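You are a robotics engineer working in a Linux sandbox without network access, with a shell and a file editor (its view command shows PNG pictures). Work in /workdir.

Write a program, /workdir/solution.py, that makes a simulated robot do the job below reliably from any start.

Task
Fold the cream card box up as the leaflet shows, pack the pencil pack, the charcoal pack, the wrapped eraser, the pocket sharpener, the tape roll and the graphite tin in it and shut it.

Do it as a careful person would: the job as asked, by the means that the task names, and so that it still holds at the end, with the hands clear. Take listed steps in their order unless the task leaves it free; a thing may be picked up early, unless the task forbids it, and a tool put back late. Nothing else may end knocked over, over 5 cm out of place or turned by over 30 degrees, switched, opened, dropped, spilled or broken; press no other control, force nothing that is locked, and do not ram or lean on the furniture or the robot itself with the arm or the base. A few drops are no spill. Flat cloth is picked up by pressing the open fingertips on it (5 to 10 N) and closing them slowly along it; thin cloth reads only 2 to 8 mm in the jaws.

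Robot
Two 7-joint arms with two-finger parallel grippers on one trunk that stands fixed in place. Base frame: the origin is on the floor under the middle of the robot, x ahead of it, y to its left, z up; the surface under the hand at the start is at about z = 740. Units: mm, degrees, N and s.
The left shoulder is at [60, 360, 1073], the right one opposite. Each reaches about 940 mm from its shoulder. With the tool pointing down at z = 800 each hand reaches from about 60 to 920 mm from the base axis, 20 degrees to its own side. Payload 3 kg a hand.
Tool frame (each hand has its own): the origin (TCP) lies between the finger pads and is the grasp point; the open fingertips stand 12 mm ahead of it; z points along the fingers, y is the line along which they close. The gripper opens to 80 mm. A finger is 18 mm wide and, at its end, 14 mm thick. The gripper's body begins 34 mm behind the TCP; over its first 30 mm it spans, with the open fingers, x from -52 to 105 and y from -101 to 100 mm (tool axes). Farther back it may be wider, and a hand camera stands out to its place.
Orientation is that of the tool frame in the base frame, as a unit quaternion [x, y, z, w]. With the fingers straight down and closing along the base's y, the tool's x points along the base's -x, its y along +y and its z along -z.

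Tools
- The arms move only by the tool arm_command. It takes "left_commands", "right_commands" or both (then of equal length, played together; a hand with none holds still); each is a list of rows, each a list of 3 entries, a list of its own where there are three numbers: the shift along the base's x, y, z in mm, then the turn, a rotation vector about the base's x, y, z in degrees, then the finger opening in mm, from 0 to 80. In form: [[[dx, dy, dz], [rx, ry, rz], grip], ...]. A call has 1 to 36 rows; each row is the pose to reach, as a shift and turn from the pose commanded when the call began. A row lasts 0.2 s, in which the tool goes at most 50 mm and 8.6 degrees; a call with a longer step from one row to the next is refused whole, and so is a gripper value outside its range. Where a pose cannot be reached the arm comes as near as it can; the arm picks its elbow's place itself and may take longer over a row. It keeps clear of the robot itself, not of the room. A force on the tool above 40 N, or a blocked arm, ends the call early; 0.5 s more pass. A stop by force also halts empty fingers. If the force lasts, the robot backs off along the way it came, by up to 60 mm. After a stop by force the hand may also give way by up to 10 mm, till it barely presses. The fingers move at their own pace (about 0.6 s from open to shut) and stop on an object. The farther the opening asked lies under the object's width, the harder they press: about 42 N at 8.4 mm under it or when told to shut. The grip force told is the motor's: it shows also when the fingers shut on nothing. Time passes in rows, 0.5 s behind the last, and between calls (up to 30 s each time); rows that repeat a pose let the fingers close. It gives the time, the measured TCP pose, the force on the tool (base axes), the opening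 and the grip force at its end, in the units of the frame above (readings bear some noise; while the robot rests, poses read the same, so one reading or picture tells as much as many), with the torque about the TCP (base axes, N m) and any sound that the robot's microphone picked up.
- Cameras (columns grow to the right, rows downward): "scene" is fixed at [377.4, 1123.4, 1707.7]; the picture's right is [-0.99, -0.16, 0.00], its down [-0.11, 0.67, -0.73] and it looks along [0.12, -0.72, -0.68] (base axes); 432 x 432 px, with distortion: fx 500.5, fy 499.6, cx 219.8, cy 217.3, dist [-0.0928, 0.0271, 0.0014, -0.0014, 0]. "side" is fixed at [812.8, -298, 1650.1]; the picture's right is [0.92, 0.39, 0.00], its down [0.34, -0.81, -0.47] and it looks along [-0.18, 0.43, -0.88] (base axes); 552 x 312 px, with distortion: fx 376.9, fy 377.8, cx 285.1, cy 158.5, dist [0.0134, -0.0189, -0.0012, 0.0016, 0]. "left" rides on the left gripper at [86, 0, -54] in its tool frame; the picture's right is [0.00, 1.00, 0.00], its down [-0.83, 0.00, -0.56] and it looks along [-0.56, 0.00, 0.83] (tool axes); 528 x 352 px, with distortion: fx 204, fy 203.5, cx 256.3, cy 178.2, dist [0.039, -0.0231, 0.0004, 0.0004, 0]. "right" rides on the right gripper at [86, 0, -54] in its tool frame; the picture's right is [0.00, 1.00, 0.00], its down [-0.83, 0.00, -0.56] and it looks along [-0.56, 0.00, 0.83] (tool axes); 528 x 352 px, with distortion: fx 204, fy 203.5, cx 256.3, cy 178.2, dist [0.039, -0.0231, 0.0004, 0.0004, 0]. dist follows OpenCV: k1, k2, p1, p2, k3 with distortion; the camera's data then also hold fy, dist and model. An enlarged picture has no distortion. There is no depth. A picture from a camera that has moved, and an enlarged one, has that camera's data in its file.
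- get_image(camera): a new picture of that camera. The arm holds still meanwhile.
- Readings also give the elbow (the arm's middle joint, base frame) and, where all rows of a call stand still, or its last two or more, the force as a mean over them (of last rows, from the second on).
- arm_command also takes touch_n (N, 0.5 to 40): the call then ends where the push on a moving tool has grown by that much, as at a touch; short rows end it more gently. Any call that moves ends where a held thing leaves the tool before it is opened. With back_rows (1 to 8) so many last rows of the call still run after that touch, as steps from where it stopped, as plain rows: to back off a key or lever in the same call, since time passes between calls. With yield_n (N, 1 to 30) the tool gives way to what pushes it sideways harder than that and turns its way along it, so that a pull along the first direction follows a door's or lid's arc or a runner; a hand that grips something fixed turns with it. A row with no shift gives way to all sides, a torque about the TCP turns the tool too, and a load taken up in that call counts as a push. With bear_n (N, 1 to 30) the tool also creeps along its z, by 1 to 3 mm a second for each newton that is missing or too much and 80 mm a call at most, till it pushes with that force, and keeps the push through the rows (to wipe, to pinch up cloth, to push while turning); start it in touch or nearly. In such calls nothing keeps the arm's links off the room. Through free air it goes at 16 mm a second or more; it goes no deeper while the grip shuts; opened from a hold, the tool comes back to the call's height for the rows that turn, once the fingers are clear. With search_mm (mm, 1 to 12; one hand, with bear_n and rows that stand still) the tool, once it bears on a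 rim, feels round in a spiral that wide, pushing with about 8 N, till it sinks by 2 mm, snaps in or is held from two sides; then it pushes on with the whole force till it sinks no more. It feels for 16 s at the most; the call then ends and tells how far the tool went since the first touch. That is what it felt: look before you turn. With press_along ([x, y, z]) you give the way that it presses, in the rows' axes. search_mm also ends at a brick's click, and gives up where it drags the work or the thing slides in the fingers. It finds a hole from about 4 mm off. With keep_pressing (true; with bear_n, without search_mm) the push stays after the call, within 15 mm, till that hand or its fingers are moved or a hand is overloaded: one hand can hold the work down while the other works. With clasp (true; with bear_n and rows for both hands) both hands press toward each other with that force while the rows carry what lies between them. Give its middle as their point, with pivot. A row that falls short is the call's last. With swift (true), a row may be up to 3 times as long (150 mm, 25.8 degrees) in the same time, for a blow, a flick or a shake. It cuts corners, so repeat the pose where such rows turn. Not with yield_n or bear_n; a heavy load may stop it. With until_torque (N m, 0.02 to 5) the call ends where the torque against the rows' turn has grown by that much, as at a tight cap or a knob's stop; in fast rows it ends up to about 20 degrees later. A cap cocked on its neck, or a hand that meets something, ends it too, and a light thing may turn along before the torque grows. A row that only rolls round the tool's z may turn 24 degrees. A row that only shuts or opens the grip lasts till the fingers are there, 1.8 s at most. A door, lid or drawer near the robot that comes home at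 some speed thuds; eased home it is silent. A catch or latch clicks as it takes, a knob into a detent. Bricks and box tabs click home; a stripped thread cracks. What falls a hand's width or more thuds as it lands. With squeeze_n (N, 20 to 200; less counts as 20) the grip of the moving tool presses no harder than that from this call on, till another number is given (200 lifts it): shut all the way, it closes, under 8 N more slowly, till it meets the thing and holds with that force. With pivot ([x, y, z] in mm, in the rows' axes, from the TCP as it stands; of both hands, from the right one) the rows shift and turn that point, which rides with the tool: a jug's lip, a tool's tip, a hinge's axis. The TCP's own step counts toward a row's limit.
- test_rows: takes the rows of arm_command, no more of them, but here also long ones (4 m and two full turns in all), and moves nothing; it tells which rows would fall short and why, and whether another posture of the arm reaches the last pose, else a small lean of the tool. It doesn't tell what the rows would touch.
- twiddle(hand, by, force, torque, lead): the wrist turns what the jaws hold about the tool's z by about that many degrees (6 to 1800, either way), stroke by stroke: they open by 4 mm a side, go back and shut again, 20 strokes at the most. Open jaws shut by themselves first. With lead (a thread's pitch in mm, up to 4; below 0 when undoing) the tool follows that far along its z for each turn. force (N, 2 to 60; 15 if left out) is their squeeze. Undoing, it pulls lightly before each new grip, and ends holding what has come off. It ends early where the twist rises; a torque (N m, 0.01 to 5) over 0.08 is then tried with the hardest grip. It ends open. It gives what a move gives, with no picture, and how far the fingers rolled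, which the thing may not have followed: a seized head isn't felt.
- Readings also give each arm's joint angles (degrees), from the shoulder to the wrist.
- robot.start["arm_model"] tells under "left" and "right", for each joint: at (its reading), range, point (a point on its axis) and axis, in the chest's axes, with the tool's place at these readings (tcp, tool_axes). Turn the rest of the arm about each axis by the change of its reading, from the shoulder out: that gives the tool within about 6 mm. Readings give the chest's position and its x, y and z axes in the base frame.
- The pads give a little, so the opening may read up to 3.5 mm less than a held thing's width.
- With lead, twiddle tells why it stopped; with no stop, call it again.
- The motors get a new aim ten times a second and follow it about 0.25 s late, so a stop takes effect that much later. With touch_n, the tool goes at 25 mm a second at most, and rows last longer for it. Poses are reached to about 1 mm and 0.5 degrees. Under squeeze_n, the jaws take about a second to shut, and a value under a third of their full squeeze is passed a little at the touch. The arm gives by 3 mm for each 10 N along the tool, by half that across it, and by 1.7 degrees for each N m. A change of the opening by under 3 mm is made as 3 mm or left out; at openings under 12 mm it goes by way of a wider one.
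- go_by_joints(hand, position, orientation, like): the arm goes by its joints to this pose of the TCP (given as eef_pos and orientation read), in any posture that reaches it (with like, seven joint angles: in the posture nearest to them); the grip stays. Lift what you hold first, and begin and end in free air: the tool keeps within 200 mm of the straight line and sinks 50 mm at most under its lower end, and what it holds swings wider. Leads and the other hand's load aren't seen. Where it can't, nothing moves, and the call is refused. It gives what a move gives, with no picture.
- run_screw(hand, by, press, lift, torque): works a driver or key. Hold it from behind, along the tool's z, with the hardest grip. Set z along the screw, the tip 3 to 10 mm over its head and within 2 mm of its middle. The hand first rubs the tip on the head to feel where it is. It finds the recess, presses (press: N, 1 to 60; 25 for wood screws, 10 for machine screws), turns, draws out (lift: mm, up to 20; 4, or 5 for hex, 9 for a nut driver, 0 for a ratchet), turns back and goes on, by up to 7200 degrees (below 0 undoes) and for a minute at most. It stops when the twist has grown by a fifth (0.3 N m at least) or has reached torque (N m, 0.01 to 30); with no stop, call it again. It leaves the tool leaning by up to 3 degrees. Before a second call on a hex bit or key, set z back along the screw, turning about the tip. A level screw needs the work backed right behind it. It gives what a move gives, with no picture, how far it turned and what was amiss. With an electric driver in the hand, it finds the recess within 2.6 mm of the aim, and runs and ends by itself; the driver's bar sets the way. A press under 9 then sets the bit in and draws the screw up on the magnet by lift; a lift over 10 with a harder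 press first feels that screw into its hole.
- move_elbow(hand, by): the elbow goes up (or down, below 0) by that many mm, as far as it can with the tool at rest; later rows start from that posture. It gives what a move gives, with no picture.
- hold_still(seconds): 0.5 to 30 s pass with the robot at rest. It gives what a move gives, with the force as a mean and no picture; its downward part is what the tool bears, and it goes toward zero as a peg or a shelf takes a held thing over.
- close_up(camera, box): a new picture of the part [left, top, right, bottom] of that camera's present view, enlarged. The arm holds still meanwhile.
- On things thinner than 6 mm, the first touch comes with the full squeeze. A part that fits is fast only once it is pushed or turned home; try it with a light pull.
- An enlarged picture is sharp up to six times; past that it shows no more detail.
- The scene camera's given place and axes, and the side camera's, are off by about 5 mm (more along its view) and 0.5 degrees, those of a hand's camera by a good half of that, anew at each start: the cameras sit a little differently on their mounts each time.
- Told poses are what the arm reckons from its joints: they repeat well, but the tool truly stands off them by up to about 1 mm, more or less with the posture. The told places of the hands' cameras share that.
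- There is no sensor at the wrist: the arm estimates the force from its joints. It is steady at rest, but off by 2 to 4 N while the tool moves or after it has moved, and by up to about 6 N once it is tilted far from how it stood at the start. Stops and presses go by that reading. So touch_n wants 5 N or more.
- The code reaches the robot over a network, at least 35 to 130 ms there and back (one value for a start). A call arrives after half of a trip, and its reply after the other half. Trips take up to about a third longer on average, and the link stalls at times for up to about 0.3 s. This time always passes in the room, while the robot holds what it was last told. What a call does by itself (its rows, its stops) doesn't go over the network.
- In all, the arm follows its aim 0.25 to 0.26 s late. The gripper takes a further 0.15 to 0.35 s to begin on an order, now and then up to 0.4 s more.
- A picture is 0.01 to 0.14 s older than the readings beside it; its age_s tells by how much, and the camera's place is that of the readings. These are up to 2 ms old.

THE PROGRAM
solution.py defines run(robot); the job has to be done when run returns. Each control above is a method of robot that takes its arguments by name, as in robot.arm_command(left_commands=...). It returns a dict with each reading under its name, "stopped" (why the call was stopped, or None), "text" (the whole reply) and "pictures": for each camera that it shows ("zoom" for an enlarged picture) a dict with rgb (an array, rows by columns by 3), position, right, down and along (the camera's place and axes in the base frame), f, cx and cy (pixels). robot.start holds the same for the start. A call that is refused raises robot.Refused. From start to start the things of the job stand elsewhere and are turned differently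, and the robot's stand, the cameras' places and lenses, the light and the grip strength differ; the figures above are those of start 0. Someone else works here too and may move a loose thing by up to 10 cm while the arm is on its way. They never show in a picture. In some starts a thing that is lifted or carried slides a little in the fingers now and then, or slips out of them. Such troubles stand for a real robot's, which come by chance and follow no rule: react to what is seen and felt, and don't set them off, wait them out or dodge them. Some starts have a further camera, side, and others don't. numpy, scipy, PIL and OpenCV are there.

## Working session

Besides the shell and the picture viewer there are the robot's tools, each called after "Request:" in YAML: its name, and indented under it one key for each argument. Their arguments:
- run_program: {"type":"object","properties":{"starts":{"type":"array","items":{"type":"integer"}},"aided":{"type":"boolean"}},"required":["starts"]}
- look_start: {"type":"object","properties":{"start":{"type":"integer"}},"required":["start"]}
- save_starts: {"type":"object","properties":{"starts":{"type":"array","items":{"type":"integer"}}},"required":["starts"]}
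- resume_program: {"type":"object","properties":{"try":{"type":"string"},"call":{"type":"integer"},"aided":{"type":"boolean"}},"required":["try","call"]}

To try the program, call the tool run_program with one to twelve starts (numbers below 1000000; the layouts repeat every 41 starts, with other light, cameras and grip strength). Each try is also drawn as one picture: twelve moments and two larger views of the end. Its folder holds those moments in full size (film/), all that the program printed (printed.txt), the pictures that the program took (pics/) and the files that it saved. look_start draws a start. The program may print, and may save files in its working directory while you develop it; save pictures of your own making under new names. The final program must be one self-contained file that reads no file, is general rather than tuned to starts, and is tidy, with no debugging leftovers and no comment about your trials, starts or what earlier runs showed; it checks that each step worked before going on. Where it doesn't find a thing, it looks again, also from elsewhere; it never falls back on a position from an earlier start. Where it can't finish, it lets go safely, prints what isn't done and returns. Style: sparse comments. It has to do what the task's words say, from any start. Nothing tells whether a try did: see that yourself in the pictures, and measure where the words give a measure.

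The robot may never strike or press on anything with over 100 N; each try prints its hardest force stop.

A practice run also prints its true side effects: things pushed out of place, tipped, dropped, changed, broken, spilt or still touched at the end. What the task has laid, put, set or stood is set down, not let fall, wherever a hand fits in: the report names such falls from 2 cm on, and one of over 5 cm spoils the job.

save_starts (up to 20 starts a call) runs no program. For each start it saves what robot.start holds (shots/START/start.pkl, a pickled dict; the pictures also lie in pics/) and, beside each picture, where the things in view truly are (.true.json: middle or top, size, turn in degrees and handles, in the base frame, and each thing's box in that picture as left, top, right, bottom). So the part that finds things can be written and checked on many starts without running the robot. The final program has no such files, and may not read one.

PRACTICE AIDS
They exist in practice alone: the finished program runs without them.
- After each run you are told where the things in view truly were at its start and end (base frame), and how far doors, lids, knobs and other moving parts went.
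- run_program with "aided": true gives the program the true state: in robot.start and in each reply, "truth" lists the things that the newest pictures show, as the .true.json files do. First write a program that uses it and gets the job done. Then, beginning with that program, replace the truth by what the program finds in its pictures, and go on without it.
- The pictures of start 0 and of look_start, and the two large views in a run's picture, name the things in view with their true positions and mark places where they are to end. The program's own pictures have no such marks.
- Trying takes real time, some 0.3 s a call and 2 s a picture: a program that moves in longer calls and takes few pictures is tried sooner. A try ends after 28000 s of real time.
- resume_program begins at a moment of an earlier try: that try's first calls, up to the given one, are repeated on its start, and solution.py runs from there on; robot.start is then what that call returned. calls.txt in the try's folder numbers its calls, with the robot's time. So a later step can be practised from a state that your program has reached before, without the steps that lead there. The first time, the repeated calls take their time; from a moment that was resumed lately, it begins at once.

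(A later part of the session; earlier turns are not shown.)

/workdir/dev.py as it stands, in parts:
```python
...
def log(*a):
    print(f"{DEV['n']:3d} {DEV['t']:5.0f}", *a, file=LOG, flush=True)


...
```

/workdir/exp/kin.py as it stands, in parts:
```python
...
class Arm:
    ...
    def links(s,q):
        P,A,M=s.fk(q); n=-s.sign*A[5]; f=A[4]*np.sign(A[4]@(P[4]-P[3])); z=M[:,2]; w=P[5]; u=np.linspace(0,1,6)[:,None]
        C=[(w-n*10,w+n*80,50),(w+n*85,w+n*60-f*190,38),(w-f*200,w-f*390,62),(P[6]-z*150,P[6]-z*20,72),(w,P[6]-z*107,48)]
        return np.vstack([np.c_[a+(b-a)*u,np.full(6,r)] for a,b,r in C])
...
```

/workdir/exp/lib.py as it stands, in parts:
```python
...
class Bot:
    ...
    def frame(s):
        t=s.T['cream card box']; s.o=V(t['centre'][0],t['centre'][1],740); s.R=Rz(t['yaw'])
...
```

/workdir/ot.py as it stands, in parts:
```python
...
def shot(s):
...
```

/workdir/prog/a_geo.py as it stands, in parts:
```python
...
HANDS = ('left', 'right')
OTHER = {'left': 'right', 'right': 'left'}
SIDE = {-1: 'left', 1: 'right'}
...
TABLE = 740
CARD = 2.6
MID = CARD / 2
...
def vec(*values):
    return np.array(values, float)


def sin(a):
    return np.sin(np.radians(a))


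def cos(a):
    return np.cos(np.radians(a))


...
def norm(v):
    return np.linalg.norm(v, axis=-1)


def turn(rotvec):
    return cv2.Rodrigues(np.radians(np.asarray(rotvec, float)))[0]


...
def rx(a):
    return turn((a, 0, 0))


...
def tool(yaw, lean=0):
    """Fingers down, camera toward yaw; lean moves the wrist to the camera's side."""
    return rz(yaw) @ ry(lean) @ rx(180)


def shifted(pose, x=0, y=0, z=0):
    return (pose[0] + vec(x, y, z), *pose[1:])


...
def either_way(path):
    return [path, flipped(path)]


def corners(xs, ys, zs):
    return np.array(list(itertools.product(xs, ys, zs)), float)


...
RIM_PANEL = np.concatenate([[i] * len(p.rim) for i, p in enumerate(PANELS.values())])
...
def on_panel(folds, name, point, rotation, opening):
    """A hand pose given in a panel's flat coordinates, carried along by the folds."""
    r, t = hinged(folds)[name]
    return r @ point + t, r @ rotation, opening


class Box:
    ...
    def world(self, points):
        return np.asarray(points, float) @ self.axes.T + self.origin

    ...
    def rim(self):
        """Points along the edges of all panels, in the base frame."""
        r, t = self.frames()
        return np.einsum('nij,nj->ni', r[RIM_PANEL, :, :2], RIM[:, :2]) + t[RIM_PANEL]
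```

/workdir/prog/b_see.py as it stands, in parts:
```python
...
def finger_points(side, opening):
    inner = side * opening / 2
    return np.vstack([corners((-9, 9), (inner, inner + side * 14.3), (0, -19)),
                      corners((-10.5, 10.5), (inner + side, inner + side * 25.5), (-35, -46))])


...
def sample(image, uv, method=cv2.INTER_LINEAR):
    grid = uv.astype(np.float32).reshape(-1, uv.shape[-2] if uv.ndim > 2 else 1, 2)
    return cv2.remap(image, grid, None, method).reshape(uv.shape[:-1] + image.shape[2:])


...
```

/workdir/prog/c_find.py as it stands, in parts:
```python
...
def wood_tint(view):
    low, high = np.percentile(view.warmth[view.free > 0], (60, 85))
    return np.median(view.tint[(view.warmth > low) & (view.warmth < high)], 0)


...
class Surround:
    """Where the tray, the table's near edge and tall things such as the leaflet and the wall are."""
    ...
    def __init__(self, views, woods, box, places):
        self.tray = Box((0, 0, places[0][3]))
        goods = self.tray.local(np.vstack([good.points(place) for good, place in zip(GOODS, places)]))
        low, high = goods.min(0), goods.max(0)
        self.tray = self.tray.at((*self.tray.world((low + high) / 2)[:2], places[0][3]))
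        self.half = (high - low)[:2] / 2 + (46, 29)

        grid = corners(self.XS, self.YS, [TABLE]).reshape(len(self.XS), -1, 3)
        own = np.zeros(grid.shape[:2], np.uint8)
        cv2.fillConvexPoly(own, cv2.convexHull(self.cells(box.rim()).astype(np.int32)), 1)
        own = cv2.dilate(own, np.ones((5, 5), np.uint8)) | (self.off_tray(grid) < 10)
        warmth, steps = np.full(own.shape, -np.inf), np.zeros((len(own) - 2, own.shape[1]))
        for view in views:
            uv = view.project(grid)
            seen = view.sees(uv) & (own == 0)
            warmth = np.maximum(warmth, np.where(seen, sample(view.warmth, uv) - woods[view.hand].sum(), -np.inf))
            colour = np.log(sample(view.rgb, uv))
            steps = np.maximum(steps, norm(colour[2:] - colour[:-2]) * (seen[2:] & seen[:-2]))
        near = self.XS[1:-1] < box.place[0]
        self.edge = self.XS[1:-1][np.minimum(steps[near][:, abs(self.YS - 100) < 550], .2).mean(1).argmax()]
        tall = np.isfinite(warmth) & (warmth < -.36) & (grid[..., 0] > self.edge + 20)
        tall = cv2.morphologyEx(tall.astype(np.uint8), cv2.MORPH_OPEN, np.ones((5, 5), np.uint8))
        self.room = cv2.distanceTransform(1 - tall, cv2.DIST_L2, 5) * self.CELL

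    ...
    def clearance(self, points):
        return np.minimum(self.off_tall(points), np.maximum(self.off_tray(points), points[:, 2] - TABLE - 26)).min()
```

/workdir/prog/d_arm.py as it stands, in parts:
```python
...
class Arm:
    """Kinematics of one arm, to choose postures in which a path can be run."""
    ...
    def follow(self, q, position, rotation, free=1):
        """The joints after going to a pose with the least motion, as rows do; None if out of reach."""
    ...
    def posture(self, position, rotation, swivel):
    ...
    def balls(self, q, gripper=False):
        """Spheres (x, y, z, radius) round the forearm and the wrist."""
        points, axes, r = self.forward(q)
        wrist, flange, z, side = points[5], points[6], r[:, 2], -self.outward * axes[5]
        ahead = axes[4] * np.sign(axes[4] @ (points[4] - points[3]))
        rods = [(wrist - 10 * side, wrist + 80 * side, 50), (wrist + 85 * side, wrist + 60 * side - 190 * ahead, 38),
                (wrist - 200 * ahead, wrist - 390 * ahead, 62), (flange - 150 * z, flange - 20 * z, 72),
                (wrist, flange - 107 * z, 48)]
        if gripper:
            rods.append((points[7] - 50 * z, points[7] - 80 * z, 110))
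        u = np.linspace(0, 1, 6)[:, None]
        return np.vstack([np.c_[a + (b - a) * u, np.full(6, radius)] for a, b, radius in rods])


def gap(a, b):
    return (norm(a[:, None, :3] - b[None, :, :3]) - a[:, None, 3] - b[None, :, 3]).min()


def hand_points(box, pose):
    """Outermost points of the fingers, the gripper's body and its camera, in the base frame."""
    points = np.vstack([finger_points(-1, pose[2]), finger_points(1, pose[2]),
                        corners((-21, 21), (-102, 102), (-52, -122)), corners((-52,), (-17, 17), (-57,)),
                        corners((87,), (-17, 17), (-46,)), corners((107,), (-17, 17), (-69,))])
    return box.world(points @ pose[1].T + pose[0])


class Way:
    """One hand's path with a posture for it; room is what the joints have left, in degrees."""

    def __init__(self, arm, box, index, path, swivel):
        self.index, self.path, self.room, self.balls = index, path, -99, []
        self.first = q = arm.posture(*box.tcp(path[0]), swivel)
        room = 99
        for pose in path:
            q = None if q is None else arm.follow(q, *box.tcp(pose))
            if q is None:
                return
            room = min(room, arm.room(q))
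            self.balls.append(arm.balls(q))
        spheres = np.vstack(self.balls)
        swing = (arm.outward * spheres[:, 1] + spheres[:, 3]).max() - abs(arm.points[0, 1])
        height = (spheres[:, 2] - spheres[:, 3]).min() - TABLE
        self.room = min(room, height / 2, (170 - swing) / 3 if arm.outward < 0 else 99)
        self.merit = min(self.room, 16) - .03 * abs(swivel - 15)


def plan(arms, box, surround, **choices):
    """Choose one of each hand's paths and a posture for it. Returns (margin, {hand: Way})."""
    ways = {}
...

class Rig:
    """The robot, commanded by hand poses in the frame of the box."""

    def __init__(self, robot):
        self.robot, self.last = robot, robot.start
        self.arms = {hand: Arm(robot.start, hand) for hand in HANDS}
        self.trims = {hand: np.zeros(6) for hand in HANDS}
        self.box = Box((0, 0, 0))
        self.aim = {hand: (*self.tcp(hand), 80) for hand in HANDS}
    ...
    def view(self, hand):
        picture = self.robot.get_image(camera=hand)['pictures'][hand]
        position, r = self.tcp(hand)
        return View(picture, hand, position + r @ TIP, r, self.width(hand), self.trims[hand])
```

```bash
cd /workdir && for r in 049 050 052 054 055 056 057; do echo "--- $r"; sed -n '/^def run/,$p' runs/$r*/solution.py | head -12; done; cut -c1-190 runs/054*/log.txt | head -40
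```

```text
--- 049
def run(robot):
    b=Bot(robot); b.frame(); b.sync('left'); b.sync('right')
    raise_lid(b); crease_flap(b)
--- 050
def run(robot):
    b=Bot(robot); pass
    crease_flap(b)
--- 052
def run(robot):
    b=Bot(robot); b.frame()
    wings(b); fork(b)
--- 054
def run(robot):
    b=Bot(robot); b.mem['lid']=(37.4,0); b.now={}
    wings2(b)
--- 055
def run(robot):
    b=Bot(robot)
    to_B(b); close(b)
--- 056
def run(robot):
    b=Bot(robot); b.frame()
    close(b)
--- 057
def run(robot):
    b=Bot(robot)
    close2(b)
     lid state (old) (37.4, 0)
266 top        L[-116.6  199.2  100.3][ 0.5  1.9 -0.2] R[ 91.6 190.2 111.6][1.2 2.4 0.8] box[-2. -1.  2.]-1/0 Lw=12.1 Rw=107.5 flap=55.8 lid=-0.8 RB=86.1 LB=86.1 bw=38.1 Rs=90.0
     q [-17, 55, 6, 81, 61, 86, -82] [355, 440, 1188] [65, 70, -47, 58, 19, 60, 45] [247, -97, 1126]
269 side       L[-115.6  199.4  100.3][ 1.8  2.4 -0.5] R[137.  199.3 100.6][ 1.2 -1.2 -1. ] box[ 1. -0.  2.]0/0 Lw=11.7 Rw=57.2 flap=55.8 lid=-1.3 LB=86.1 RB=86.1 bw=38.4 Ls=90.1
271 d12        L[-117.   199.2  100. ][-1.6  2.7  0.2] R[ 85.5 199.2 100. ][ 6.9 -0.   0.1] box[0. 0. 2.]0/0 Lw=11.2 Rw=117.4 flap=55.8 lid=0.7 RB=86.1 LB=86.1 bw=36.3 Rs=90.0
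272 26         L[-116.6  199.4  100.2][-0.6  2.  -0.6] R[ 85.5 194.6 105.5][ 5.3  0.3 -0.8] box[0. 0. 2.]0/0 Rw=121.6 Lw=11.6 flap=55.8 lid=-0.6 RB=86.1 LB=86.1 bw=37.7 Rs=90.0
273 d28        L[-117.3  199.8  100.2][-1.4  3.  -1.3] R[ 70.2 195.5 105.6][7.9 0.4 0.1] box[-1.  1.  2.]0/0 Rw=141.4 Lw=11.9 flap=55.8 lid=-1.1 RB=86.1 LB=86.1 bw=38.2 Rs=90.0
   >> stopped in row 2 (right hand): the held thing left the tool; the commanded pose is now the measured one
275 16         L[-116.8  199.2  100.9][ 2.   1.8 -1.4] R[ 69.9 195.6 105.1][ 4.1  0.6 -2.5] box[-2. -1.  3.]-1/1 Rw=156.8 Lw=12.4 flap=55.8 lid=-1.5 RB=86.0 LB=86.1 bw=38.9 Ls=90.1
276 n5         L[-117.8  199.6  100.7][ 0.9  1.8 -0.9] R[ 69.  198.7 101.8][ 3.9 -0.5  0.2] box[-1.  1.  2.]0/0 Rw=157.6 Lw=11.6 flap=55.8 lid=-1.6 RB=86.0 LB=86.1 bw=38.8 Ls=90.1
277 shut       L[-117.4  199.4  100.8][ 0.2  1.7 -0.6] R[ 69.5 198.  101.2][ 4.4  0.5 -0.6] box[-2. -1.  3.]-1/1 Rw=172.0 Lw=12.7 flap=55.8 lid=-1.8 RB=86.0 LB=86.1 bw=39.1 Ls=90.1
5.4
     lid state 40.0 -1.8
279 top        L[-91.5 191.2 111.5][ 0.2 -0.4  0.3] R[ 69.3 198.2 101.4][ 1.6 -0.3 -1.6] box[-1. -3.  5.]-1/2 Rw=172.0 Lw=110.0 flap=55.8 lid=1.0 LB=86.1 RB=86.0 bw=35.7 Ls=90.1
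     q [59, 46, -50, 116, 26, 19, 9] [249, 166, 1256] [13, 75, 20, 53, 70, 68, -70] [371, -261, 1080]
282 side       L[-137.2  198.6  100.3][ 2.4  3.3 -0.1] R[ 69.1 198.2 101.5][ 0.8 -0.5 -1.1] box[-2. -2.  4.]-1/2 Rw=172.0 Lw=58.6 flap=55.8 lid=0.9 RB=86.0 bw=36.1 LB=86.1 Rs=90.0
284 d12        L[-87.  199.4  99.1][-2.7  3.   0.8] R[ 70.2 198.5 101.7][ 4.8 -0.9 -0.9] box[-2. -2.  4.]-1/2 Rw=172.0 Lw=118.2 flap=55.8 lid=1.4 LB=86.1 RB=86.0 bw=35.8 Ls=90.0
285 26         L[-85.9 195.5 104.7][-0.6  3.4 -1.3] R[ 69.9 198.4 101.9][ 4.6 -0.4 -1.3] box[-2. -1.  4.]-1/2 Lw=123.9 Rw=172.0 flap=55.8 lid=0.7 LB=86.1 RB=86.0 bw=36.5 Ls=90.0
286 d28        L[-70.  195.2 105.1][-2.1  2.   1.3] R[ 70.6 198.7 101.9][ 5.5 -0.6 -0.9] box[-2. -1.  4.]-1/1 Lw=143.5 Rw=172.0 flap=55.8 LB=86.1 RB=86.0 bw=37.3 Ls=90.0
287 16         L[-70.4 195.1 104.5][-1.3  3.1  0.8] R[ 70.  197.9 102.4][ 5.  -1.6 -0.3] box[-1. -1.  3.]-1/1 Lw=155.6 Rw=172.0 lid=-1.7 flap=55.8 LB=86.1 RB=86.0 bw=38.5 Ls=90.0
288 n5         L[-69.9 198.4 101.1][-0.6  1.3  1.3] R[ 70.2 198.8 101.8][ 4.  -0.7 -0.3] box[-2. -1.  4.]-1/1 Lw=157.3 Rw=172.0 lid=-0.3 flap=55.8 LB=86.1 RB=86.0 bw=37.3 Ls=90.0
289 shut       L[-69.4 198.  101. ][-1.   2.   0.9] R[ 70.  198.2 101.3][3.7 0.  0.5] box[-2. -1.  3.]0/1 Lw=172.0 Rw=172.0 lid=-2.5 flap=55.8 LB=86.1 RB=86.0 bw=39.0 Ls=90.0
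6.1
     lid state 40.8 -2.5
291 open       L[-68.6 198.3 101.4][1.4 2.5 1.1] R[ 68.7 198.5 101.3][ 2.8  0.3 -0.1] box[ 1. -1.  2.]1/0 Rw=136.5 Lw=138.3 flap=55.8 lid=-0.6 RB=86.0 LB=86.1 bw=35.2 Rs=90.0
294 out        L[-141.9  195.6  105. ][3.4 3.6 0.2] R[141.3 195.4 105.1][ 0.7 -0.3 -1.7] box[2. 1. 1.]-1/0 Rw=103.6 Lw=99.7 flap=55.8 lid=-0.5 RB=86.0 LB=86.0 bw=37.2 Ls=90.0
     lid state 37.0 -0.5
```

```bash
cd /workdir && sed -n '/^def run/,$p' runs/040*/solution.py | head; cut -c1-175 runs/040*/log.txt | head -14; echo; cut -c1-175 runs/039*/log.txt | head -14; echo;  cut -c1-185 runs/056*/log.txt | head -14; cut -c1-185 runs/057*/log.txt | head -20; cut -c1-180 runs/050*/log.txt | grep -v '^  ' | head
```

```text
def run(robot):
    b=Bot(robot); X=28
    def S(t): b.st(t); log('      ',b.last['right_grip_width'],b.last['right_grasp_force'])
    for z in (14,17,20,23,17,12):
        b.move(right=((X,-71,z),None,0),v=3,hold=3); S(f'z{z}')
    b.move(right=((X,-78,14),None,0),v=3,hold=3); S('y')
    b.move(right=((X,-70,14),None,24),v=3,hold=3); S('24')
    b.move(right=((X,-68,5),None,24),v=3,hold=3); S('low')
    b.move(right=((X,-72,7),None,0),hold=5); S('shut')
    b.move(right=((X,-73,12),None,0),hold=5); S('shut up')
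137 z14        L[-33.2  84.8   4. ][-0.5  3.3 27.3] R[ 26.9 -70.   15.6][0.3 1.7 2.5] box[ 0.3 -1.   1. ]-0/0 iw=87.3 fw=90.0 wt=78.6 LB=86.2 RF=89.6 LF=89.6 Rs=90.1
       16.7 30.0
   >> stopped in row 4 (left hand): the force on the tool passed its limit at 45 N (the readings are from after the stop); the commanded pose is now the measured one
138 halt       L[-32.7  85.    4.5][-1.   3.3 28.3] R[ 28.  -72.2  16.4][-1.1  0.6 -1.3] box[1.7 1.5 2. ]-0/0 iw=109.9 fw=90.0 wt=70.2 LB=86.2 RF=89.6 LF=89.6 Rs=90.1
     q [-8, 29, 9, 136, -20, 15, 3] [283, 379, 1310] [36, 57, 13, 78, -15, 47, -112] [298, -164, 1180]

127 90 42      L[-33.4  85.2   4. ][-1.1  4.3 27.3] R[ 27.7 -58.   51. ][ 2.2 -1.9  1.9] box[0. 0. 1.]-0/0 iw=10.0 wt=78.4 LB=86.2 fw=90.5 RF=90.3 Rs=89.5 LF=90.1
128 100 42     L[-33.4  85.2   4. ][-1.1  4.4 27.3] R[ 27.9 -56.7  44.3][ 0.8 -1.2  4.3] box[0. 0. 1.]-0/0 iw=10.0 wt=87.3 LB=86.2 fw=90.5 RF=90.3 Rs=89.5 LF=90.0
129 110 42     L[-33.4  85.1   4. ][-1.   4.4 27.3] R[ 28.1 -56.6  38.1][ 0.6 -3.   4.6] box[0. 0. 1.]-0/0 iw=10.4 wt=95.7 fw=90.5 LB=86.2 RF=90.0 Rs=89.9 LF=90.0
130 120 42     L[-33.4  85.1   4. ][-1.   4.4 27.3] R[ 27.9 -57.4  32.3][1.1 0.2 6. ] box[0. 0. 1.]-0/0 iw=15.9 wt=98.3 fw=90.6 LB=86.2 RF=90.1 Rs=90.0 LF=90.1
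131 130 40     L[-33.4  85.1   4. ][-1.   4.3 27.3] R[ 27.8 -59.7  27.2][2.1 2.5 4. ] box[0. 0. 1.]-0/0 iw=26.4 wt=98.4 fw=90.5 LB=86.2 RF=90.0 Rs=90.0 LF=90.0
132 140 35     L[-33.4  85.1   4. ][-1.1  4.3 27.3] R[ 27.1 -61.4  22.2][1.8 3.9 3.2] box[0. 0. 1.]-0/0 iw=36.6 wt=98.4 fw=90.5 LB=86.2 RF=90.0 Rs=90.1 LF=90.0
133 150 29     L[-33.3  85.1   4. ][-0.8  3.8 27.3] R[ 26.7 -63.6  17.7][-0.2  3.7  3.6] box[0. 0. 1.]-0/0 iw=47.3 fw=90.5 wt=98.2 LB=86.2 RF=90.0 Rs=90.1 LF=90.0
134 160 23     L[-33.2  84.9   4. ][-0.7  3.5 27.2] R[ 26.8 -66.6  15.3][0.2 4.7 3.9] box[0. 0. 1.]-0/0 iw=58.1 fw=90.4 wt=97.9 LB=86.2 RF=89.9 LF=89.9 Rs=90.1
135 16         L[-33.2  84.9   4. ][-0.5  3.5 27.1] R[ 27.  -68.3  15.1][-2.   2.2  7. ] box[0. 0. 1.]-0/0 iw=72.6 fw=89.7 wt=88.4 LB=86.2 RF=89.6 LF=89.6 Rs=90.1
20.1 24.6
136 shut       L[-33.2  84.9   4. ][-0.3  3.3 27. ] R[ 27.1 -69.4  15.3][-1.   3.8  8. ] box[ 0.3 -1.   1. ]-0/0 iw=80.0 fw=89.3 wt=83.9 LB=86.2 RF=89.6 LF=89.6 Rs=90.1
18.0 35.4
137 open       L[-33.2  84.8   4. ][-0.7  3.3 27.4] R[ 27.  -70.3  15.6][0.9 2.  0.5] box[ 0.3 -1.   1. ]-0/0 fw=87.2 iw=71.6 wt=78.4 LB=86.2 RF=89.5 LF=89.5 Rs=90.1
138 up         L[-33.9  85.6 149.2][ 0.6 -1.6  0.2] R[ 28.  -73.8 149.2][ 0.   0.7 -0.8] box[ 0.5 -1.9  2. ]-0/0 iw=43.9 wt=56.6 LB=86.1 RF=87.5 fw=52.2 LF=87.5 Rs=90.1

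     stage room 50 9 gap 147 0 0 [-39.  35.  15.  99.  37.  95.  38.] [ 42.  27.   0. 122. 130.  38.  26.]
     q [-38, 35, 14, 99, 38, 95, 37] [266, 496, 1287] [39, 27, 3, 122, 130, 38, 26] [224, -220, 1318]
312 touch      L[ -0.9 224.2 100.2][2.  0.9 0.5] R[  0.1 -83.2  37.9][ 0.3 -2.3 -2.8] box[0. 0. 1.]-0/0 wt=79.2 fw=89.5 iw=99.7 flap=55.7 lid=-0.5 Rw=103.4 Lw=99.5 Rs=90.0
314 p5         L[ -1.  113.9 163. ][3.1 0.3 0. ] R[  0.  -83.1  37.9][ 0.3 -2.1 -2.6] box[0. 0. 1.]-0/0 wt=79.2 fw=89.5 iw=99.7 flap=55.7 lid=4.4 Lw=99.5 Rw=103.4 Rs=90.0
315 p8         L[-0.5 72.8 93.1][1.7 1.8 2.1] R[  0.2 -83.6  37.9][ 0.4 -3.8 -2.6] box[0. 0. 1.]-0/0 wt=79.3 fw=89.5 lid=9.0 iw=99.7 bw=90.5 Rw=103.4 Lw=99.5 LB=90.0
316 p10        L[-0.3 51.9 99.7][1.6 3.7 0.8] R[  0.4 -84.9  37.7][ 0.6 -5.6 -2.8] box[ 0.3 -1.   3. ]-0/1 wt=79.3 lid=25.3 fw=90.5 iw=99.7 bw=90.6 Rw=103.4 Lw=99.5 flap=55.7
317 p12        L[-0.6 34.9 92.6][2.8 2.8 2.3] R[  0.4 -84.7  37.9][ 0.2 -5.4 -2.6] box[ 0.5 -1.9  1. ]-0/0 wt=79.3 lid=45.9 fw=90.5 iw=99.6 bw=90.6 Rw=103.4 Lw=99.5 flap=55.7
318 p14        L[-0.5 25.5 78.5][2.4 2.1 2.7] R[  0.2 -84.3  38.3][ 0.4 -4.5 -2.6] box[ 0.5 -1.9  1. ]-0/0 wt=79.3 fw=90.5 lid=65.3 iw=99.6 flap=55.7 bw=90.5 LB=90.1 RB=90.1
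320 68         L[ 0.1 24.7 77.3][2.5 0.1 3.6] R[  0.1 -83.9  38.3][ 0.3 -3.9 -2.6] box[ 0.3 -1.   1. ]-0/0 wt=79.4 fw=90.3 lid=67.3 iw=99.6 flap=55.7 bw=90.5 LB=90.1 RB=90.1
321 away       L[ 0.2 24.8 77.2][ 3.3 -0.6  3.4] R[ -0.1 -98.4  89.3][ 1.5 -1.3 -1.1] box[ 0.3 -1.   1. ]-0/0 lid=67.4 flap=55.7 wt=79.4 bw=90.5 fw=89.5 iw=99.6 LB=90.0 RB=90.0
323 t56        L[ 0.2 24.8 77.1][ 2.8 -0.3  3.3] R[ -0.4 -89.9  81.8][-0.5 -2.9 -0.6] box[ 0.3 -1.   1. ]-0/0 flap=56.7 lid=67.5 wt=79.4 bw=90.5 iw=99.6 LB=89.9 RB=89.9 Rw=103.4
324 t70        L[ 0.1 25.  76.9][2.7 0.5 2.5] R[  0.1 -84.2  75.1][-0.6 -2.9  1.7] box[ 0.3 -1.   1. ]-0/0 flap=71.4 lid=68.7 wt=79.4 iw=99.6 bw=89.8 LB=89.6 RB=89.6 Rw=103.4
325 t85        L[ 0.2 25.3 76.9][2.7 1.5 2.9] R[ -0.2 -76.   71. ][-0.6 -6.   1.9] box[ 0.3 -1.   1. ]-0/0 flap=87.8 lid=70.3 wt=79.4 iw=99.6 bw=88.3 LB=89.5 RB=89.5 Rw=103.4
326 t104       L[ 0.4 24.8 76.9][ 2.2 -0.   2.2] R[  0.1 -62.3  71.9][-0.7 -4.5  0.6] box[ 0.5 13.6  1. ]-0/0 flap=65.1 lid=78.2 wt=79.4 iw=99.6 bw=85.7 Rw=103.3 Lw=99.4 LB=89.3
319 rel        L[ -1.  105.1 118.5][ 2.7 -0.6  0.5] R[  0.1 -83.2  38.1][ 0.1 -1.3 -1.6] box[0. 0. 1.]-0/0 lid=34.4 wt=79.4 fw=89.5 iw=99.6 flap=55.7 Lw=99.5 Rw=103.4 bw=57.4
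     lid state 57.6 34.4
     stage room 21 99 gap 118 1 None [-23.  21.  15. 125.  41.  62. -52.] [ 41.  39.   2. 116. 134.  42.  19.]
     q [-24, 21, 16, 125, 40, 62, -52] [241, 416, 1339] [41, 39, 2, 116, 134, 42, 19] [258, -186, 1266]
322 staged     L[  0.2 123.7 126.1][ 2.2 -0.4  0.6] R[  0.1 -83.2  38.1][ 0.5 -0.9 -1.2] box[0. 0. 1.]-0/0 wt=79.4 fw=89.5 iw=99.6 lid=33.6 flap=55.7 Rw=103.4 Lw=99.5 bw=62.3
323 c50        L[ 0.6 53.3 65.8][1.8 1.1 1.1] R[  0.2 -83.5  38.1][ 0.4 -1.8 -1.1] box[0. 0. 1.]-0/0 wt=79.4 fw=89.5 iw=99.6 lid=49.7 bw=90.5 RB=90.0 LB=90.0 flap=55.7
324 c67        L[ 0.7 47.1 59.3][0.8 2.8 2. ] R[  0.  -83.9  38.1][ 0.6 -2.4 -1. ] box[ 0.3 -1.   1. ]-0/0 wt=79.4 fw=89.5 iw=99.6 lid=65.8 bw=90.5 flap=55.7 RB=90.0 LB=90.0
326 away       L[ 0.6 46.6 59.2][ 1.  -0.   2.6] R[  0.2 -96.6  85.2][-0.1 -2.8 -1.1] box[-0.7 -1.2  1. ]-0/0 flap=55.7 lid=65.7 bw=90.5 wt=79.4 fw=89.5 iw=99.6 RB=90.0 LB=90.0
327 t-83       L[ 0.6 46.7 59.3][0.8 0.6 3. ] R[  0.2 -89.6  84.9][-0.  -2.9 -1.4] box[-0.7 -1.2  1. ]-0/0 flap=58.2 lid=65.6 bw=90.4 wt=79.4 fw=89.5 iw=99.6 RB=89.9 LB=89.9
328 t-74       L[ 0.7 46.7 59.3][1.  1.4 2.8] R[  0.1 -80.9  81. ][ 0.7 -2.7 -1.6] box[-0.7 -1.2  1. ]-0/0 flap=71.6 wt=79.4 lid=65.8 bw=90.3 fw=89.5 iw=99.6 RB=89.8 LB=89.8
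329 t-65       L[ 0.7 47.6 59.7][0.7 3.2 3.6] R[  0.  -73.3  77.7][ 0.9 -4.8 -0.7] box[ 0.3 -1.   1. ]-0/0 flap=88.1 wt=79.4 lid=66.4 bw=89.3 iw=99.6 fw=89.5 RB=89.5 LB=89.5
330 t-56       L[ 0.8 48.3 59.6][1.5 4.4 2.7] R[  0.  -64.8  76.9][-1.  -6.8  0.1] box[ 0.3 -1.   1. ]-0/0 flap=104.2 wt=79.4 lid=68.9 bw=87.3 iw=99.6 fw=89.5 RB=89.4 LB=89.4
332 d73        L[ 0.6 46.8 56.2][-0.6  5.8  2.9] R[  0.2 -66.1  67.4][-0.5 -6.3 -0.7] box[-0.7 -1.2  1. ]-0/0 flap=107.8 wt=79.4 lid=75.6 bw=86.8 iw=99.6 fw=89.5 RB=89.4 LB=89.4
333 d79        L[ 0.5 46.2 53.7][0.4 7.6 5.1] R[ -0.  -66.5  57.4][-0.6 -8.  -1.4] box[-0.7 -1.2  1. ]-0/0 wt=79.4 flap=113.1 iw=99.6 fw=89.5 lid=81.3 bw=86.2 RB=89.3 LB=89.3
334 off        L[ 0.5 43.9 52.9][0.2 1.7 2.7] R[  0.  -96.4  62.8][ 1.4  0.2 -0.1] box[-1.2 -3.4  1. ]-0/0 wt=79.4 flap=92.7 lid=81.2 bw=87.0 fw=89.5 iw=99.6 RB=89.4 LB=89.4
336 c95        L[ 1.2 42.1 45.4][-2.2  1.3  9.3] R[ -0.2 -96.4  62.8][ 1.3  0.  -0.1] box[ 0.1 -4.1  1. ]-0/0 wt=79.4 lid=95.1 bw=87.6 fw=89.5 iw=99.6 flap=84.6 RB=89.4 LB=89.4
337 left up    L[  0.2 133.2 145.5][ 1.4 -1.2 -0.2] R[ -0.1 -96.4  62.7][ 1.4 -0.2 -0.5] box[ 0.1 -4.1  1. ]-0/0 wt=79.4 fw=89.5 iw=99.6 flap=84.6 lid=95.1 bw=87.5 Rw=103.0 Lw=99.2
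339 press      L[  0.1 133.2 145.4][ 1.7 -1.4  0.1] R[  0.3 -55.9  51.6][-0.8 -1.1 -0.3] box[ 0.1 -4.1  1. ]-0/0 wt=79.4 iw=99.6 flap=84.6 fw=89.5 lid=95.1 Rw=103.0 Lw=99.2 Rs=90.0
341 free       L[  0.3 133.3 145.4][ 1.6 -1.6 -0.5] R[ -0.2 -55.9 149.1][ 2.  -2.4 -1.6] box[ 0.1 -4.1  1. ]-0/0 wt=79.4 lid=95.1 iw=99.6 fw=89.5 flap=84.6 bw=87.5 RB=89.4 LB=89.4
344 later      L[  0.3 133.3 145.4][ 1.6 -1.6 -0.5] R[ -0.2 -55.9 149.1][ 2.  -2.4 -1.6] box[ 0.1 -4.1  1. ]-0/0 wt=79.4 lid=95.1 iw=99.6 fw=89.5 flap=84.6 bw=87.5 RB=89.4 LB=89.4
239 free       L[  0.3 304.7 163.3][ 1.8 -0.6  0.7] R[ -0.1 -73.8  24.5][ 1.4 -1.1  1.6] box[0. 0. 2.]-0/0 iw=100.1 wt=80.3 fw=89.6 RF=89.6 LF=89.6 flap=1.5 Rs=90.1 Ls=90.1
243 pinch      L[ -0.  224.7 133.4][2.1 0.  0.1] R[ -0.  -73.9  24.4][ 0.4 -0.5  2.2] box[0. 0. 2.]-0/0 iw=100.3 wt=80.2 fw=89.6 RF=89.6 LF=89.6 lid=-0.2 Rs=90.1
244 f25.0      L[  0.3 240.6 112.2][ 1.  -0.7  2.9] R[  0.  -73.9  24.4][-0.   0.8  0.8] box[0. 0. 2.]-0/0 flap=23.5 iw=100.3 wt=80.1 fw=89.6 RF=89.6 LF=89.6 lid=0.4 Rs=90.1
2.7 [0.08, -0.09, -0.11]
245 f50.0      L[  0.2 252.5  87.5][ 0.3 -0.1  1.8] R[  0.1 -74.1  24.5][0.3 1.5 0.3] box[0. 0. 2.]-0/0 flap=49.0 iw=100.4 wt=80.1 fw=89.6 RF=89.6 LF=89.6 lid=0.4 Rs=90.1
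2.7 [0.06, 0.07, -0.21]
246 f75.0      L[  0.7 248.8  87.2][-0.   0.5  1.9] R[  0.5 -74.2  24.5][ 0.1  0.  -0.3] box[ 1.2 -0.7  2. ]-0/0 flap=74.1 iw=100.5 wt=79.9 fw=89.6 RF=89.6 LF=89.6 lid=0.4 Rs=90.1
2.7 [0.05, 0.2, 0.08]
247 f100       L[  0.4 245.5  86.1][-0.2 -2.6  1.1] R[  0.6 -74.1  24.5][ 1.   1.7 -0.2] box[ 1.2 -0.7  2. ]-0/0 flap=99.5 iw=100.7 wt=79.7 fw=89.6 lid=0.3 RF=89.6 LF=89.6 Rs=90.1
2.7 [-0.08, 0.2, -0.28]
```

```bash
cd /workdir && python3 - <<'E'
s=open('prog/d_arm.py').read()
a=s.index('        if gripper:'); b=s.index('class Rig')
s=s[:a]+'''        if gripper:
            tcp, x, y = points[7], r[:, 0], r[:, 1]
            rods += [(tcp - d * z - 82 * y, tcp - d * z + 82 * y, 24) for d in (58, 90)]
            rods += [(tcp - 60 * z + 90 * x, tcp - 65 * z - 35 * x, 24), (tcp - 5 * z - 40 * y, tcp - 5 * z + 40 * y, 18)]
        u = np.linspace(0, 1, 6)[:, None]
        return np.vstack([np.c_[a + (b - a) * u, np.full(6, radius)] for a, b, radius in rods])


def gap(a, b):
    return (norm(a[:, None, :3] - b[None, :, :3]) - a[:, None, 3] - b[None, :, 3]).min()


def hand_points(box, pose):
    """Outermost points of the fingers, the gripper's body and its camera, in the base frame."""
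    points = np.vstack([finger_points(-1, pose[2]), finger_points(1, pose[2]),
                        corners((-21, 21), (-102, 0, 102), (-52, -122)), corners((-52,), (-17, 17), (-57,)),
                        corners((87,), (-17, 17), (-46,)), corners((107,), (-17, 17), (-69,))])
    return box.world(points @ pose[1].T + pose[0])


def above(box, pose):
    """The pose raised till the whole hand is well over the box."""
    return shifted(pose, z=max(0, box.top() + 70 - hand_points(box, pose)[:, 2].min()))


class Way:
    """One hand's path with a posture for it; room is the least margin of joints (degrees) and links."""

    def __init__(self, arm, box, path, swivel):
        self.path, self.room, self.balls = path, -99, []
        self.start = done = above(box, path[0])
        self.joints = q = arm.posture(*box.tcp(self.start), swivel)
        room = 99
        for i, pose in enumerate([self.start] + path):
            if i in (0, len(path)) or norm(pose[0] - done[0]) / 20 + norm(pose[1] - done[1]).max() * 4 > 1:
                q = None if q is None else arm.follow(q, *box.tcp(pose))
                if q is None:
                    return
                room, balls, done = min(room, arm.room(q)), arm.balls(q), pose
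            self.balls.append(balls)
        balls = np.vstack(self.balls)
        swing = (arm.outward * balls[:, 1] + balls[:, 3]).max() - abs(arm.points[0, 1])
        height = (balls[:, 2] - balls[:, 3]).min() - TABLE
        self.room = min(room, height / 2, (170 - swing) / 3 if arm.outward < 0 else 99)
        self.merit = min(self.room, 16) - .03 * abs(swivel - 15)


def plan(arms, box, surround, choices, fixed=None):
    """Choose one of each hand's paths and a posture for it. Returns (margin, {hand: Way})."""
    ways = {hand: [] for hand in choices}
    for hand, paths in choices.items():
        for index, path in enumerate(paths):
            clear = surround.clearance(np.vstack([hand_points(box, pose) for pose in path]))
            for swivel in (0, 15, 30, 45) if clear > 0 else ():
                way = Way(arms[hand], box, path, swivel)
                if way.room > 0:
                    way.room = min(way.room, clear)
                    way.merit += min(clear, 16) - 2 * index / len(paths)
                    ways[hand].append(way)
    best = -np.inf, -99, {}
    for pair in itertools.product(*ways.values()):
        margin, merit = min(w.room for w in pair), sum(w.merit for w in pair)
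        a, b = pair[0].balls, [fixed] if fixed is not None else pair[-1].balls
        if a is not b:
            moments = {(id(p), id(q)): (p, q) for i in range(max(len(a), len(b)))
                       for p, q in [(a[min(i, len(a) - 1)], b[min(i, len(b) - 1)])]}
            apart = min(gap(p, q) for p, q in moments.values())
            margin, merit = min(margin, (apart - 4) / 2), merit + min(apart, 50) / 3
        merit += 3 * min(margin, 6)
        if merit > best[0]:
            best = merit, margin, dict(zip(ways, pair))
    return best[1:]


'''+s[b:]
open('prog/d_arm.py','w').write(s)
s=open('prog/a_geo.py').read()
s=s.replace('''RIM[:, :2]) + t[RIM_PANEL]
''','''RIM[:, :2]) + t[RIM_PANEL]

    def top(self):
        return max(self.rim()[:, 2].max(), TABLE + 60)

''')
open('prog/a_geo.py','w').write(s.rstrip('\n')+'\n\n\n')
E
git mv 2>/dev/null; mv prog/e_job.py prog/f_job.py
cat > prog/e_paths.py <<'E'
# ---------------------------------------------------------------- hand paths, in the box frame

# Fingertip tracks that follow a panel's face as it folds: (distance from the middle, height[, opening]).
SIDE_PUSH = [(166, 4), (152.7, 4), (150.9, 8.4), (148.4, 12.8), (145.5, 17), (142.5, 20.8), (139, 24.1),
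             (134.9, 26.3), (130.6, 28), (125.9, 29), (116.9, 29), (110.3, 29), (103.8, 29), (97.3, 32.5),
             (92.6, 30.4), (88.3, 27.6), (85.4, 25.2)]
SIDE_CREASE = [(83.7, 23.6), (81.2, 20.7), (79.3, 18.1), (78, 16), (77.4, 14.8), (77.4, 14.8)]
FRONT_RAISE = [(220, 15), (205.7, 28), (201.8, 37.1), (195.9, 45.7), (189.1, 53.6), (182.3, 60.8), (174.1, 67.2),
               (165.2, 72.8), (155.9, 77.4), (146.1, 81), (136, 83.7), (125.7, 85.3), (115.3, 85.8), (104.9, 85.3)]
FRONT_ROLL = [(99.9, 84.2, 42), (94.2, 81.8, 42), (88.7, 78.3, 42), (83.9, 73.9, 42), (79.8, 68.7, 42),
              (71.7, 64.7, 42), (63.8, 58.5, 42), (56.9, 50, 42), (56.3, 42.7, 42), (56.9, 35.6, 42),
              (58.7, 29.3, 42), (61.3, 24, 40), (63.3, 19.4, 35), (65.6, 15.7, 29), (68.4, 12.9, 23), (70.5, 11, 16)]
LID_PUSH = [(254, 90), (224.1, 99.9), (201.6, 123.5), (177.3, 141.3), (145.2, 155.7), (113.3, 161.9), (96.1, 129.2),
            (82.6, 105.1), (72.6, 91.7), (62.2, 93.8), (50.1, 98.4), (40.3, 97.2), (33.7, 91), (28.3, 83.7), (25, 77.2)]


class Edge:
    """A flat panel's free edge, which the rubber pad of an open finger lifts by friction."""

    def __init__(self, hinge, outward, length, yaw):
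        self.hinge, self.outward, self.length = vec(*hinge, 0), vec(*outward, 0), length
        self.tilt = turn(np.cross((0, 0, 2.5), self.outward))
        self.rotation = self.tilt @ tool(yaw)

    def pad(self, radius, z, rotation=None):
        point = self.hinge + self.outward * radius + (0, 0, z) - self.tilt @ self.outward * 40
        return point, self.rotation if rotation is None else rotation, 80

    def path(self):
        return [self.pad(self.length + 8, 2), self.pad(self.length / 2, self.length)]


def side_edge(m):
    return Edge((m * 101.5, 0), (m, 0), 47, 270)


FRONT_EDGE = Edge((0, -76.5), (0, -1), 98, 0)


def side_paths(m, worker, other_up):
    out = 90 - 90 * m
    push = [(vec(m * x, 0, z), tool(out, 20), 0) for x, z in [(175, 75)] + SIDE_PUSH + SIDE_CREASE]
    holds = [[(vec(-55 * m, y, CARD), tool(180 - out, lean) @ rx(roll), 0 if roll else 60)]
             for lean in ((10, 15) if other_up else (10, 22)) for y, roll in ((0, 0), (0, 22), (0, -22))]
    return {worker: [a + b for a in either_way(side_edge(m).path()) for b in either_way(push)], OTHER[worker]: holds}


def ear_pose(m, e, angle, opening):
    return vec(m * (101.5 - 46 * sin(angle)), e * (73.2 + 46 * cos(angle)), 27.8), tool(e * (m * angle - 90)), opening


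def ear_paths(m, e):
    worker = 'left' if e > 0 else 'right'
    return {worker: either_way([ear_pose(m, e, a, 40) for a in (-30, 15, 60, 105, 155)]),
            OTHER[worker]: either_way([(vec(35 * m, -150 if e > 0 else 200, CARD), tool(180), 80)])}


def front_paths():
    roll = [(vec(28, -y, z), tool(0), g) for y, z, g in [(*p, 42) for p in [(220, 110)] + FRONT_RAISE] + FRONT_ROLL]
    return {'right': [FRONT_EDGE.path() + roll], 'left': [[(vec(-34, 85, 4.8), rx(3) @ tool(180), 80)]]}


def front_grip(opening, tilt=0):
    """Astride the rolled front wall; tilt rocks the box about its front edge."""
    edge = vec(0, -77.8, 0)
    return edge + rx(tilt) @ (0, 4.5, 25), rx(tilt) @ tool(0), opening


def scoop(angle):
    """Shut fingers under the flat lid, which with the back wall stands at this angle."""
    rotation = tool(270, -45)
    return vec(0, 76.5 + 229 * cos(angle), 229 * sin(angle)) + rotation @ (-9, 0, 15), rotation, 0


def lid_paths():
    return {'right': either_way([front_grip(30)]),
            'left': [[shifted(scoop(7), y=25)] + [scoop(a) for a in range(9, 98, 8)]]}


def flap_pose(folds, opening, distance=8):
    return on_panel(folds, 'flap', vec(0, 266.8 + distance, MID), rx(-90) @ tool(0), opening)


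def flap_path(folds):
    """Onto the flap and round its crease, with the lid lowered so that the wrist keeps in reach."""
    back, flap = folds['back wall'], folds.get('flap', 0)
    return [flap_pose(folds, 60, 70), flap_pose(folds, 60)] + [
        flap_pose({**folds, 'back wall': back + (24 - back) * min(1, 2 * u), 'flap': flap + (100 - flap) * u}, 0)
        for u in np.linspace(0, 1, 17)[1:]]


def wing_pose(folds, m, angle, opening, radius=19, lift=0):
    name = SIDE[m] + ' wing'
    z, x = vec(-m * cos(15), -sin(15), 0), vec(m * sin(15), -cos(15), 0)
    return on_panel({**folds, name: angle}, name, vec(m * (96.8 + radius), 234, MID + lift),
                    np.c_[x, np.cross(z, x), z], opening)


def wing_paths(folds):
    return {hand: [[wing_pose(folds, m, 20, 70, 90)] + [wing_pose(folds, m, a, 0) for a in (12, 45, 80, 108, 60, 30)]
                   + [wing_pose(folds, m, 0, 46, -28)]] for hand, m in zip(HANDS, (-1, 1))}


def fingertip(y, z, lean=50):
    """The upper corner of the open fingertips at (y, z), the hand in front of the box."""
    rotation = tool(90, -lean)
    return vec(0, y, z) - rotation @ (9, 0, 0), rotation, 50


def claw(angle, y=0, z=0):
    """One finger behind the back wall, the other on the lid, which is shut by this angle."""
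    lean = np.degrees(np.arccos((1.3 * cos(angle) - 6.9 * sin(angle) - 1.3) / 70)) - angle
    return vec(0, 77.8 + y - 35 * cos(lean), 41.5 + z + 35 * sin(lean)), rx(-lean) @ tool(0), 70


def push_paths():
    return {'left': [[(vec(0, y, z), tool(270, -65), 0) for y, z in LID_PUSH]],
            'right': [[fingertip(-93, 46, 62), fingertip(-78.3, 46, 62)]]}


def tuck_paths():
    return {'left': either_way([claw(50, 70, 60), claw(50), claw(67), claw(90)]),
            'right': [[fingertip(-110, 90), fingertip(-90, 93), fingertip(-56, 84), fingertip(-57, 66)]]}


E
cat > t_.py <<'E'
from ot import *
import pickle
SUR={}
for s in range(40):
    st,T,V,box=shot(s)
    places=[vec(*T[g.name]['centre'][:2],745,T[g.name]['yaw']) for g in GOODS]
    sur=Surround(V,{v.hand:wood_tint(v) for v in V},box,places); sur.edge=0
    arms={h:Arm(st,h) for h in HANDS}; t=time.time(); line=[]
    for m in (-1,1):
        for w in HANDS:
            mg,ways=plan(arms,box,sur,side_paths(m,w,False)); k=''
            if ways: k=[i for i,p in enumerate(side_paths(m,w,False)[OTHER[w]]) if np.allclose(p[0][1],ways[OTHER[w]].path[0][1])][0]
            line.append(f'{mg:4.0f}/{k}' if mg>-99 else '     -')
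    print(s,box.place,*line,round(sur.clearance(box.rim())),round(time.time()-t,1))
E
python3 t_.py
```

```text
0 [589. 243.  46.]      -   12/5   19/5      - 64 0.9
1 [604. 263.  32.]      -    8/5   15/5      - 74 0.9
2 [540. 159. -94.]   17/5      -  -21/5   12/4 24 0.7
3 [580. 240. -54.]    8/4      -      -   20/4 32 0.9
4 [466.  93. -84.]    6/5  -17/3  -13/5   14/4 60 0.7
5 [485.  79. -68.]    3/3  -19/3   -9/5   14/4 18 0.6
6 [ 527.  214. -111.]   19/5      -      -   13/5 42 0.9
7 [572. 200. -91.]   18/3      -  -13/2   18/4 139 0.9
8 [ 538.  152. -113.]   21/5      -  -30/2    7/5 15 0.9
9 [472. 158. -81.]    5/5      -   -5/5   14/4 44 0.7
10 [423. 220.  16.]      -   17/5   14/4      - 143 0.8
11 [648. 203. -13.]      -  -18/5      -      - 7 0.9
12 [ 418.  202. -110.]    9/5      -  -32/2      - 25 0.8
13 [551. 152. -81.]   16/3      -   -1/5   12/4 51 0.8
14 [429. 121.  18.]    5/4   17/5   10/4      - 22 0.8
15 [536. 203. -27.]      -  -10/5    1/3      - 9 0.9
16 [ 649.  295. -163.]      -      -      -    4/5 36 0.9
17 [578. 221. -43.]      -      -    9/3      - 63 0.8
18 [536. 234. -98.]   16/3      -      -   14/5 55 0.8
19 [444. 122. -31.]      -    2/5    4/4   13/5 94 0.9
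20 [601. 137.  -3.]    6/4    3/5      -      - 20 0.8
21 [568.  88. -85.]   19/3      -  -18/5   20/4 77 0.9
22 [636.  48.   0.]    4/4    4/5      -      - 53 0.7
23 [592. 189.   0.]  -11/1    3/5    9/5      - 48 0.9
24 [650. 244.  -4.]      -  -12/5      -      - 56 0.8
25 [605. 115.  45.]      -    7/4   15/3      - 58 0.8
26 [475. 154. -90.]   10/2      -      -      - 13 0.4
27 [635. 130.  22.]      -    6/5      -      - 76 0.6
28 [556.  38. -94.]   16/5      -  -26/0   14/4 10 0.7
29 [544. 139. -90.]   17/5      -  -16/5   14/4 35 0.7
30 [ 476.   35. -111.]   17/5      -  -23/5      - 16 0.7
31 [587. 102. -80.]   19/3      -  -19/5   20/4 68 0.7
32 [ 501.  239. -117.]   17/5      -      -   12/5 14 0.8
33 [554. 275.  -1.]      -   -1/5   10/5      - 67 0.9
34 [479. -44.  16.]    5/4    8/5   12/4    3/5 2 0.8
35 [ 546.  207. -102.]    5/3      -  -29/2   16/5 7 0.9
36 [ 512.  149. -102.]   14/0      -      -      - 11 0.6
37 [513. 277. -74.]   10/3      -   -9/2   17/4 20 0.9
38 [ 514.  250. -142.]   16/4      -      -   16/5 5 0.8
39 [479.  95. -60.]      -  -13/3   -9/5   18/1 82 0.7<string>:104: RuntimeWarning: divide by zero encountered in log
<string>:105: RuntimeWarning: invalid value encountered in subtract
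<string>:105: RuntimeWarning: invalid value encountered in multiply
```

```bash
cd /workdir && python3 - <<'E'
s=open('prog/d_arm.py').read()
s=s.replace("self.merit = min(self.room, 16) - .03 * abs(swivel - 15)","self.merit = min(self.room, 14) - .03 * abs(swivel - 15)")
s=s.replace("way.merit += min(clear, 16) - 2 * index / len(paths)","way.merit += min(clear, 16) - 4 * index / len(paths)")
s=s.replace("merit + min(apart, 50) / 3","merit + min(apart, 32) / 3")
s=s.replace("for swivel in (0, 15, 30, 45) if","for swivel in (0, 15, 30, 45, 60) if")
open('prog/d_arm.py','w').write(s)
s=open('prog/c_find.py').read()
s=s.replace("colour = np.log(sample(view.rgb, uv))","colour = sample(np.log(view.rgb), uv)")
open('prog/c_find.py','w').write(s)
E
cat > t_.py <<'E'
from ot import *
st,T,V,box=shot(2); arms={h:Arm(st,h) for h in HANDS}
class Free:
    def clearance(s,p): return 99
sur=Free()
OPEN={f'{s} {p}':90 for s in SIDE.values() for p in ('side','front ear','back ear')}
OPEN.update({'front wall':90,'wall top':80,'inner wall':100}); UP={**OPEN,'back wall':39,'flap':56}
PH={'side2':lambda:[side_paths(1,'right',True)],'side2L':lambda:[side_paths(-1,'left',True)],
 'walls':lambda:[front_paths()]+[ear_paths(m,e) for m in (-1,1) for e in (1,-1)],
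 'lid':lambda:[lid_paths(),{'right':lid_paths()['right'],'left':either_way(flap_path({**OPEN,'back wall':40}))}],
 'wings':lambda:[wing_paths(UP)],'shut':lambda:[push_paths(),tuck_paths()]}
def job(a):
    ph,x,y,yaw=a; b=Box((x,y,yaw),UP if ph in('wings','shut') else OPEN); m=99
    for c in PH[ph]():
        m=min(m,plan(arms,b,sur,c)[0])
        if m<0: break
    return m
from multiprocessing import Pool
with Pool(2) as P:
  for ph,yaws in (('walls',(0,-15,-35)),('lid',(0,-15,-35)),('shut',(0,-15,-35)),('wings',(-75,-90,-105)),('side2',(-75,-90,-105))):
    ys=(100,160,220,280,340); xs=(620,560,500,440)
    R=np.array(P.map(job,[(ph,x,y,w) for x in xs for w in yaws for y in ys])).reshape(4,3,5)
    print(ph,yaws,'y=',ys)
    for x,r in zip(xs,R): print(x,' | '.join(' '.join(f'{v:3.0f}' if v>-99 else '  -' for v in q) for q in r))
E
time python3 t_.py
```

```text
walls (0, -15, -35) y= (100, 160, 220, 280, 340)
620  -2  -3  -3   -   - |  -2  -2  -2   -   - |  -2  -2  -2  -3   -
560  -3  -3  -3  -2   - |  -3  -3  -3  -2   - |  -3  -2  -2  -2  -2
500  -3  -2  -2  -2  -2 |  -3  -3  -2  -2  -2 |  -3  -2  -2  -2  -2
440  -2  -3  -2  -3  -2 |  -2  -2  -3  -2  -2 |  -2  -2  -2  -2  -5
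lid (0, -15, -35) y= (100, 160, 220, 280, 340)
620  13  13  13  12   - |  13  13  13   4   - |   -   -   -   -   -
560  13  13  13  13   6 |  13  13  13  13  13 |   -   -   -   -   -
500  13  13  13  13  13 |  13  13  13  13  13 |  13  13  13   2   -
440  13  13  13  13  13 |  13  13  13  13  13 |  13  13  13  13  13
shut (0, -15, -35) y= (100, 160, 220, 280, 340)
620  14  14  14  14  14 |  14  14  14  13   - |   -   -   -   -   -
560  14  14  14  14  14 |  14  14  14  13  13 |   6   -   -   -   -
500  14  14  14  14  14 |  14  14  14  14  12 |   -   -   -   -   -
440  13  12  12  12  12 |  14  14  14  12   9 |   -   -   -   -   -
wings (-75, -90, -105) y= (100, 160, 220, 280, 340)
620   -   -   -   -   - |   -   -   -   -   - |   -   -   -   -   -
560   -   -   -   -   - | -61 -60   -   -   - |   -   -   -   -   -
500   -   -   -   -   - | -61 -61 -60   -   - | -61   - -61 -60   -
440   -   -   -   -   - | -61 -61 -60 -61   - |   -   -   -   -   -
side2 (-75, -90, -105) y= (100, 160, 220, 280, 340)
620  13  14  14   8   - |  13  13  13  13   - |  13  13  13  13   -
560  14  18  14  18   6 |  13  13  13  13  13 |   9  13  13  13   8
500  18  15  18  14  13 |  14  14  11  11   8 |   8  13  11   6   5
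440  15  14  12  12   9 |  10  10  12   8   5 |   -   7   7   3   0
real	0m22.862s
user	0m41.720s
sys	0m0.144s
```

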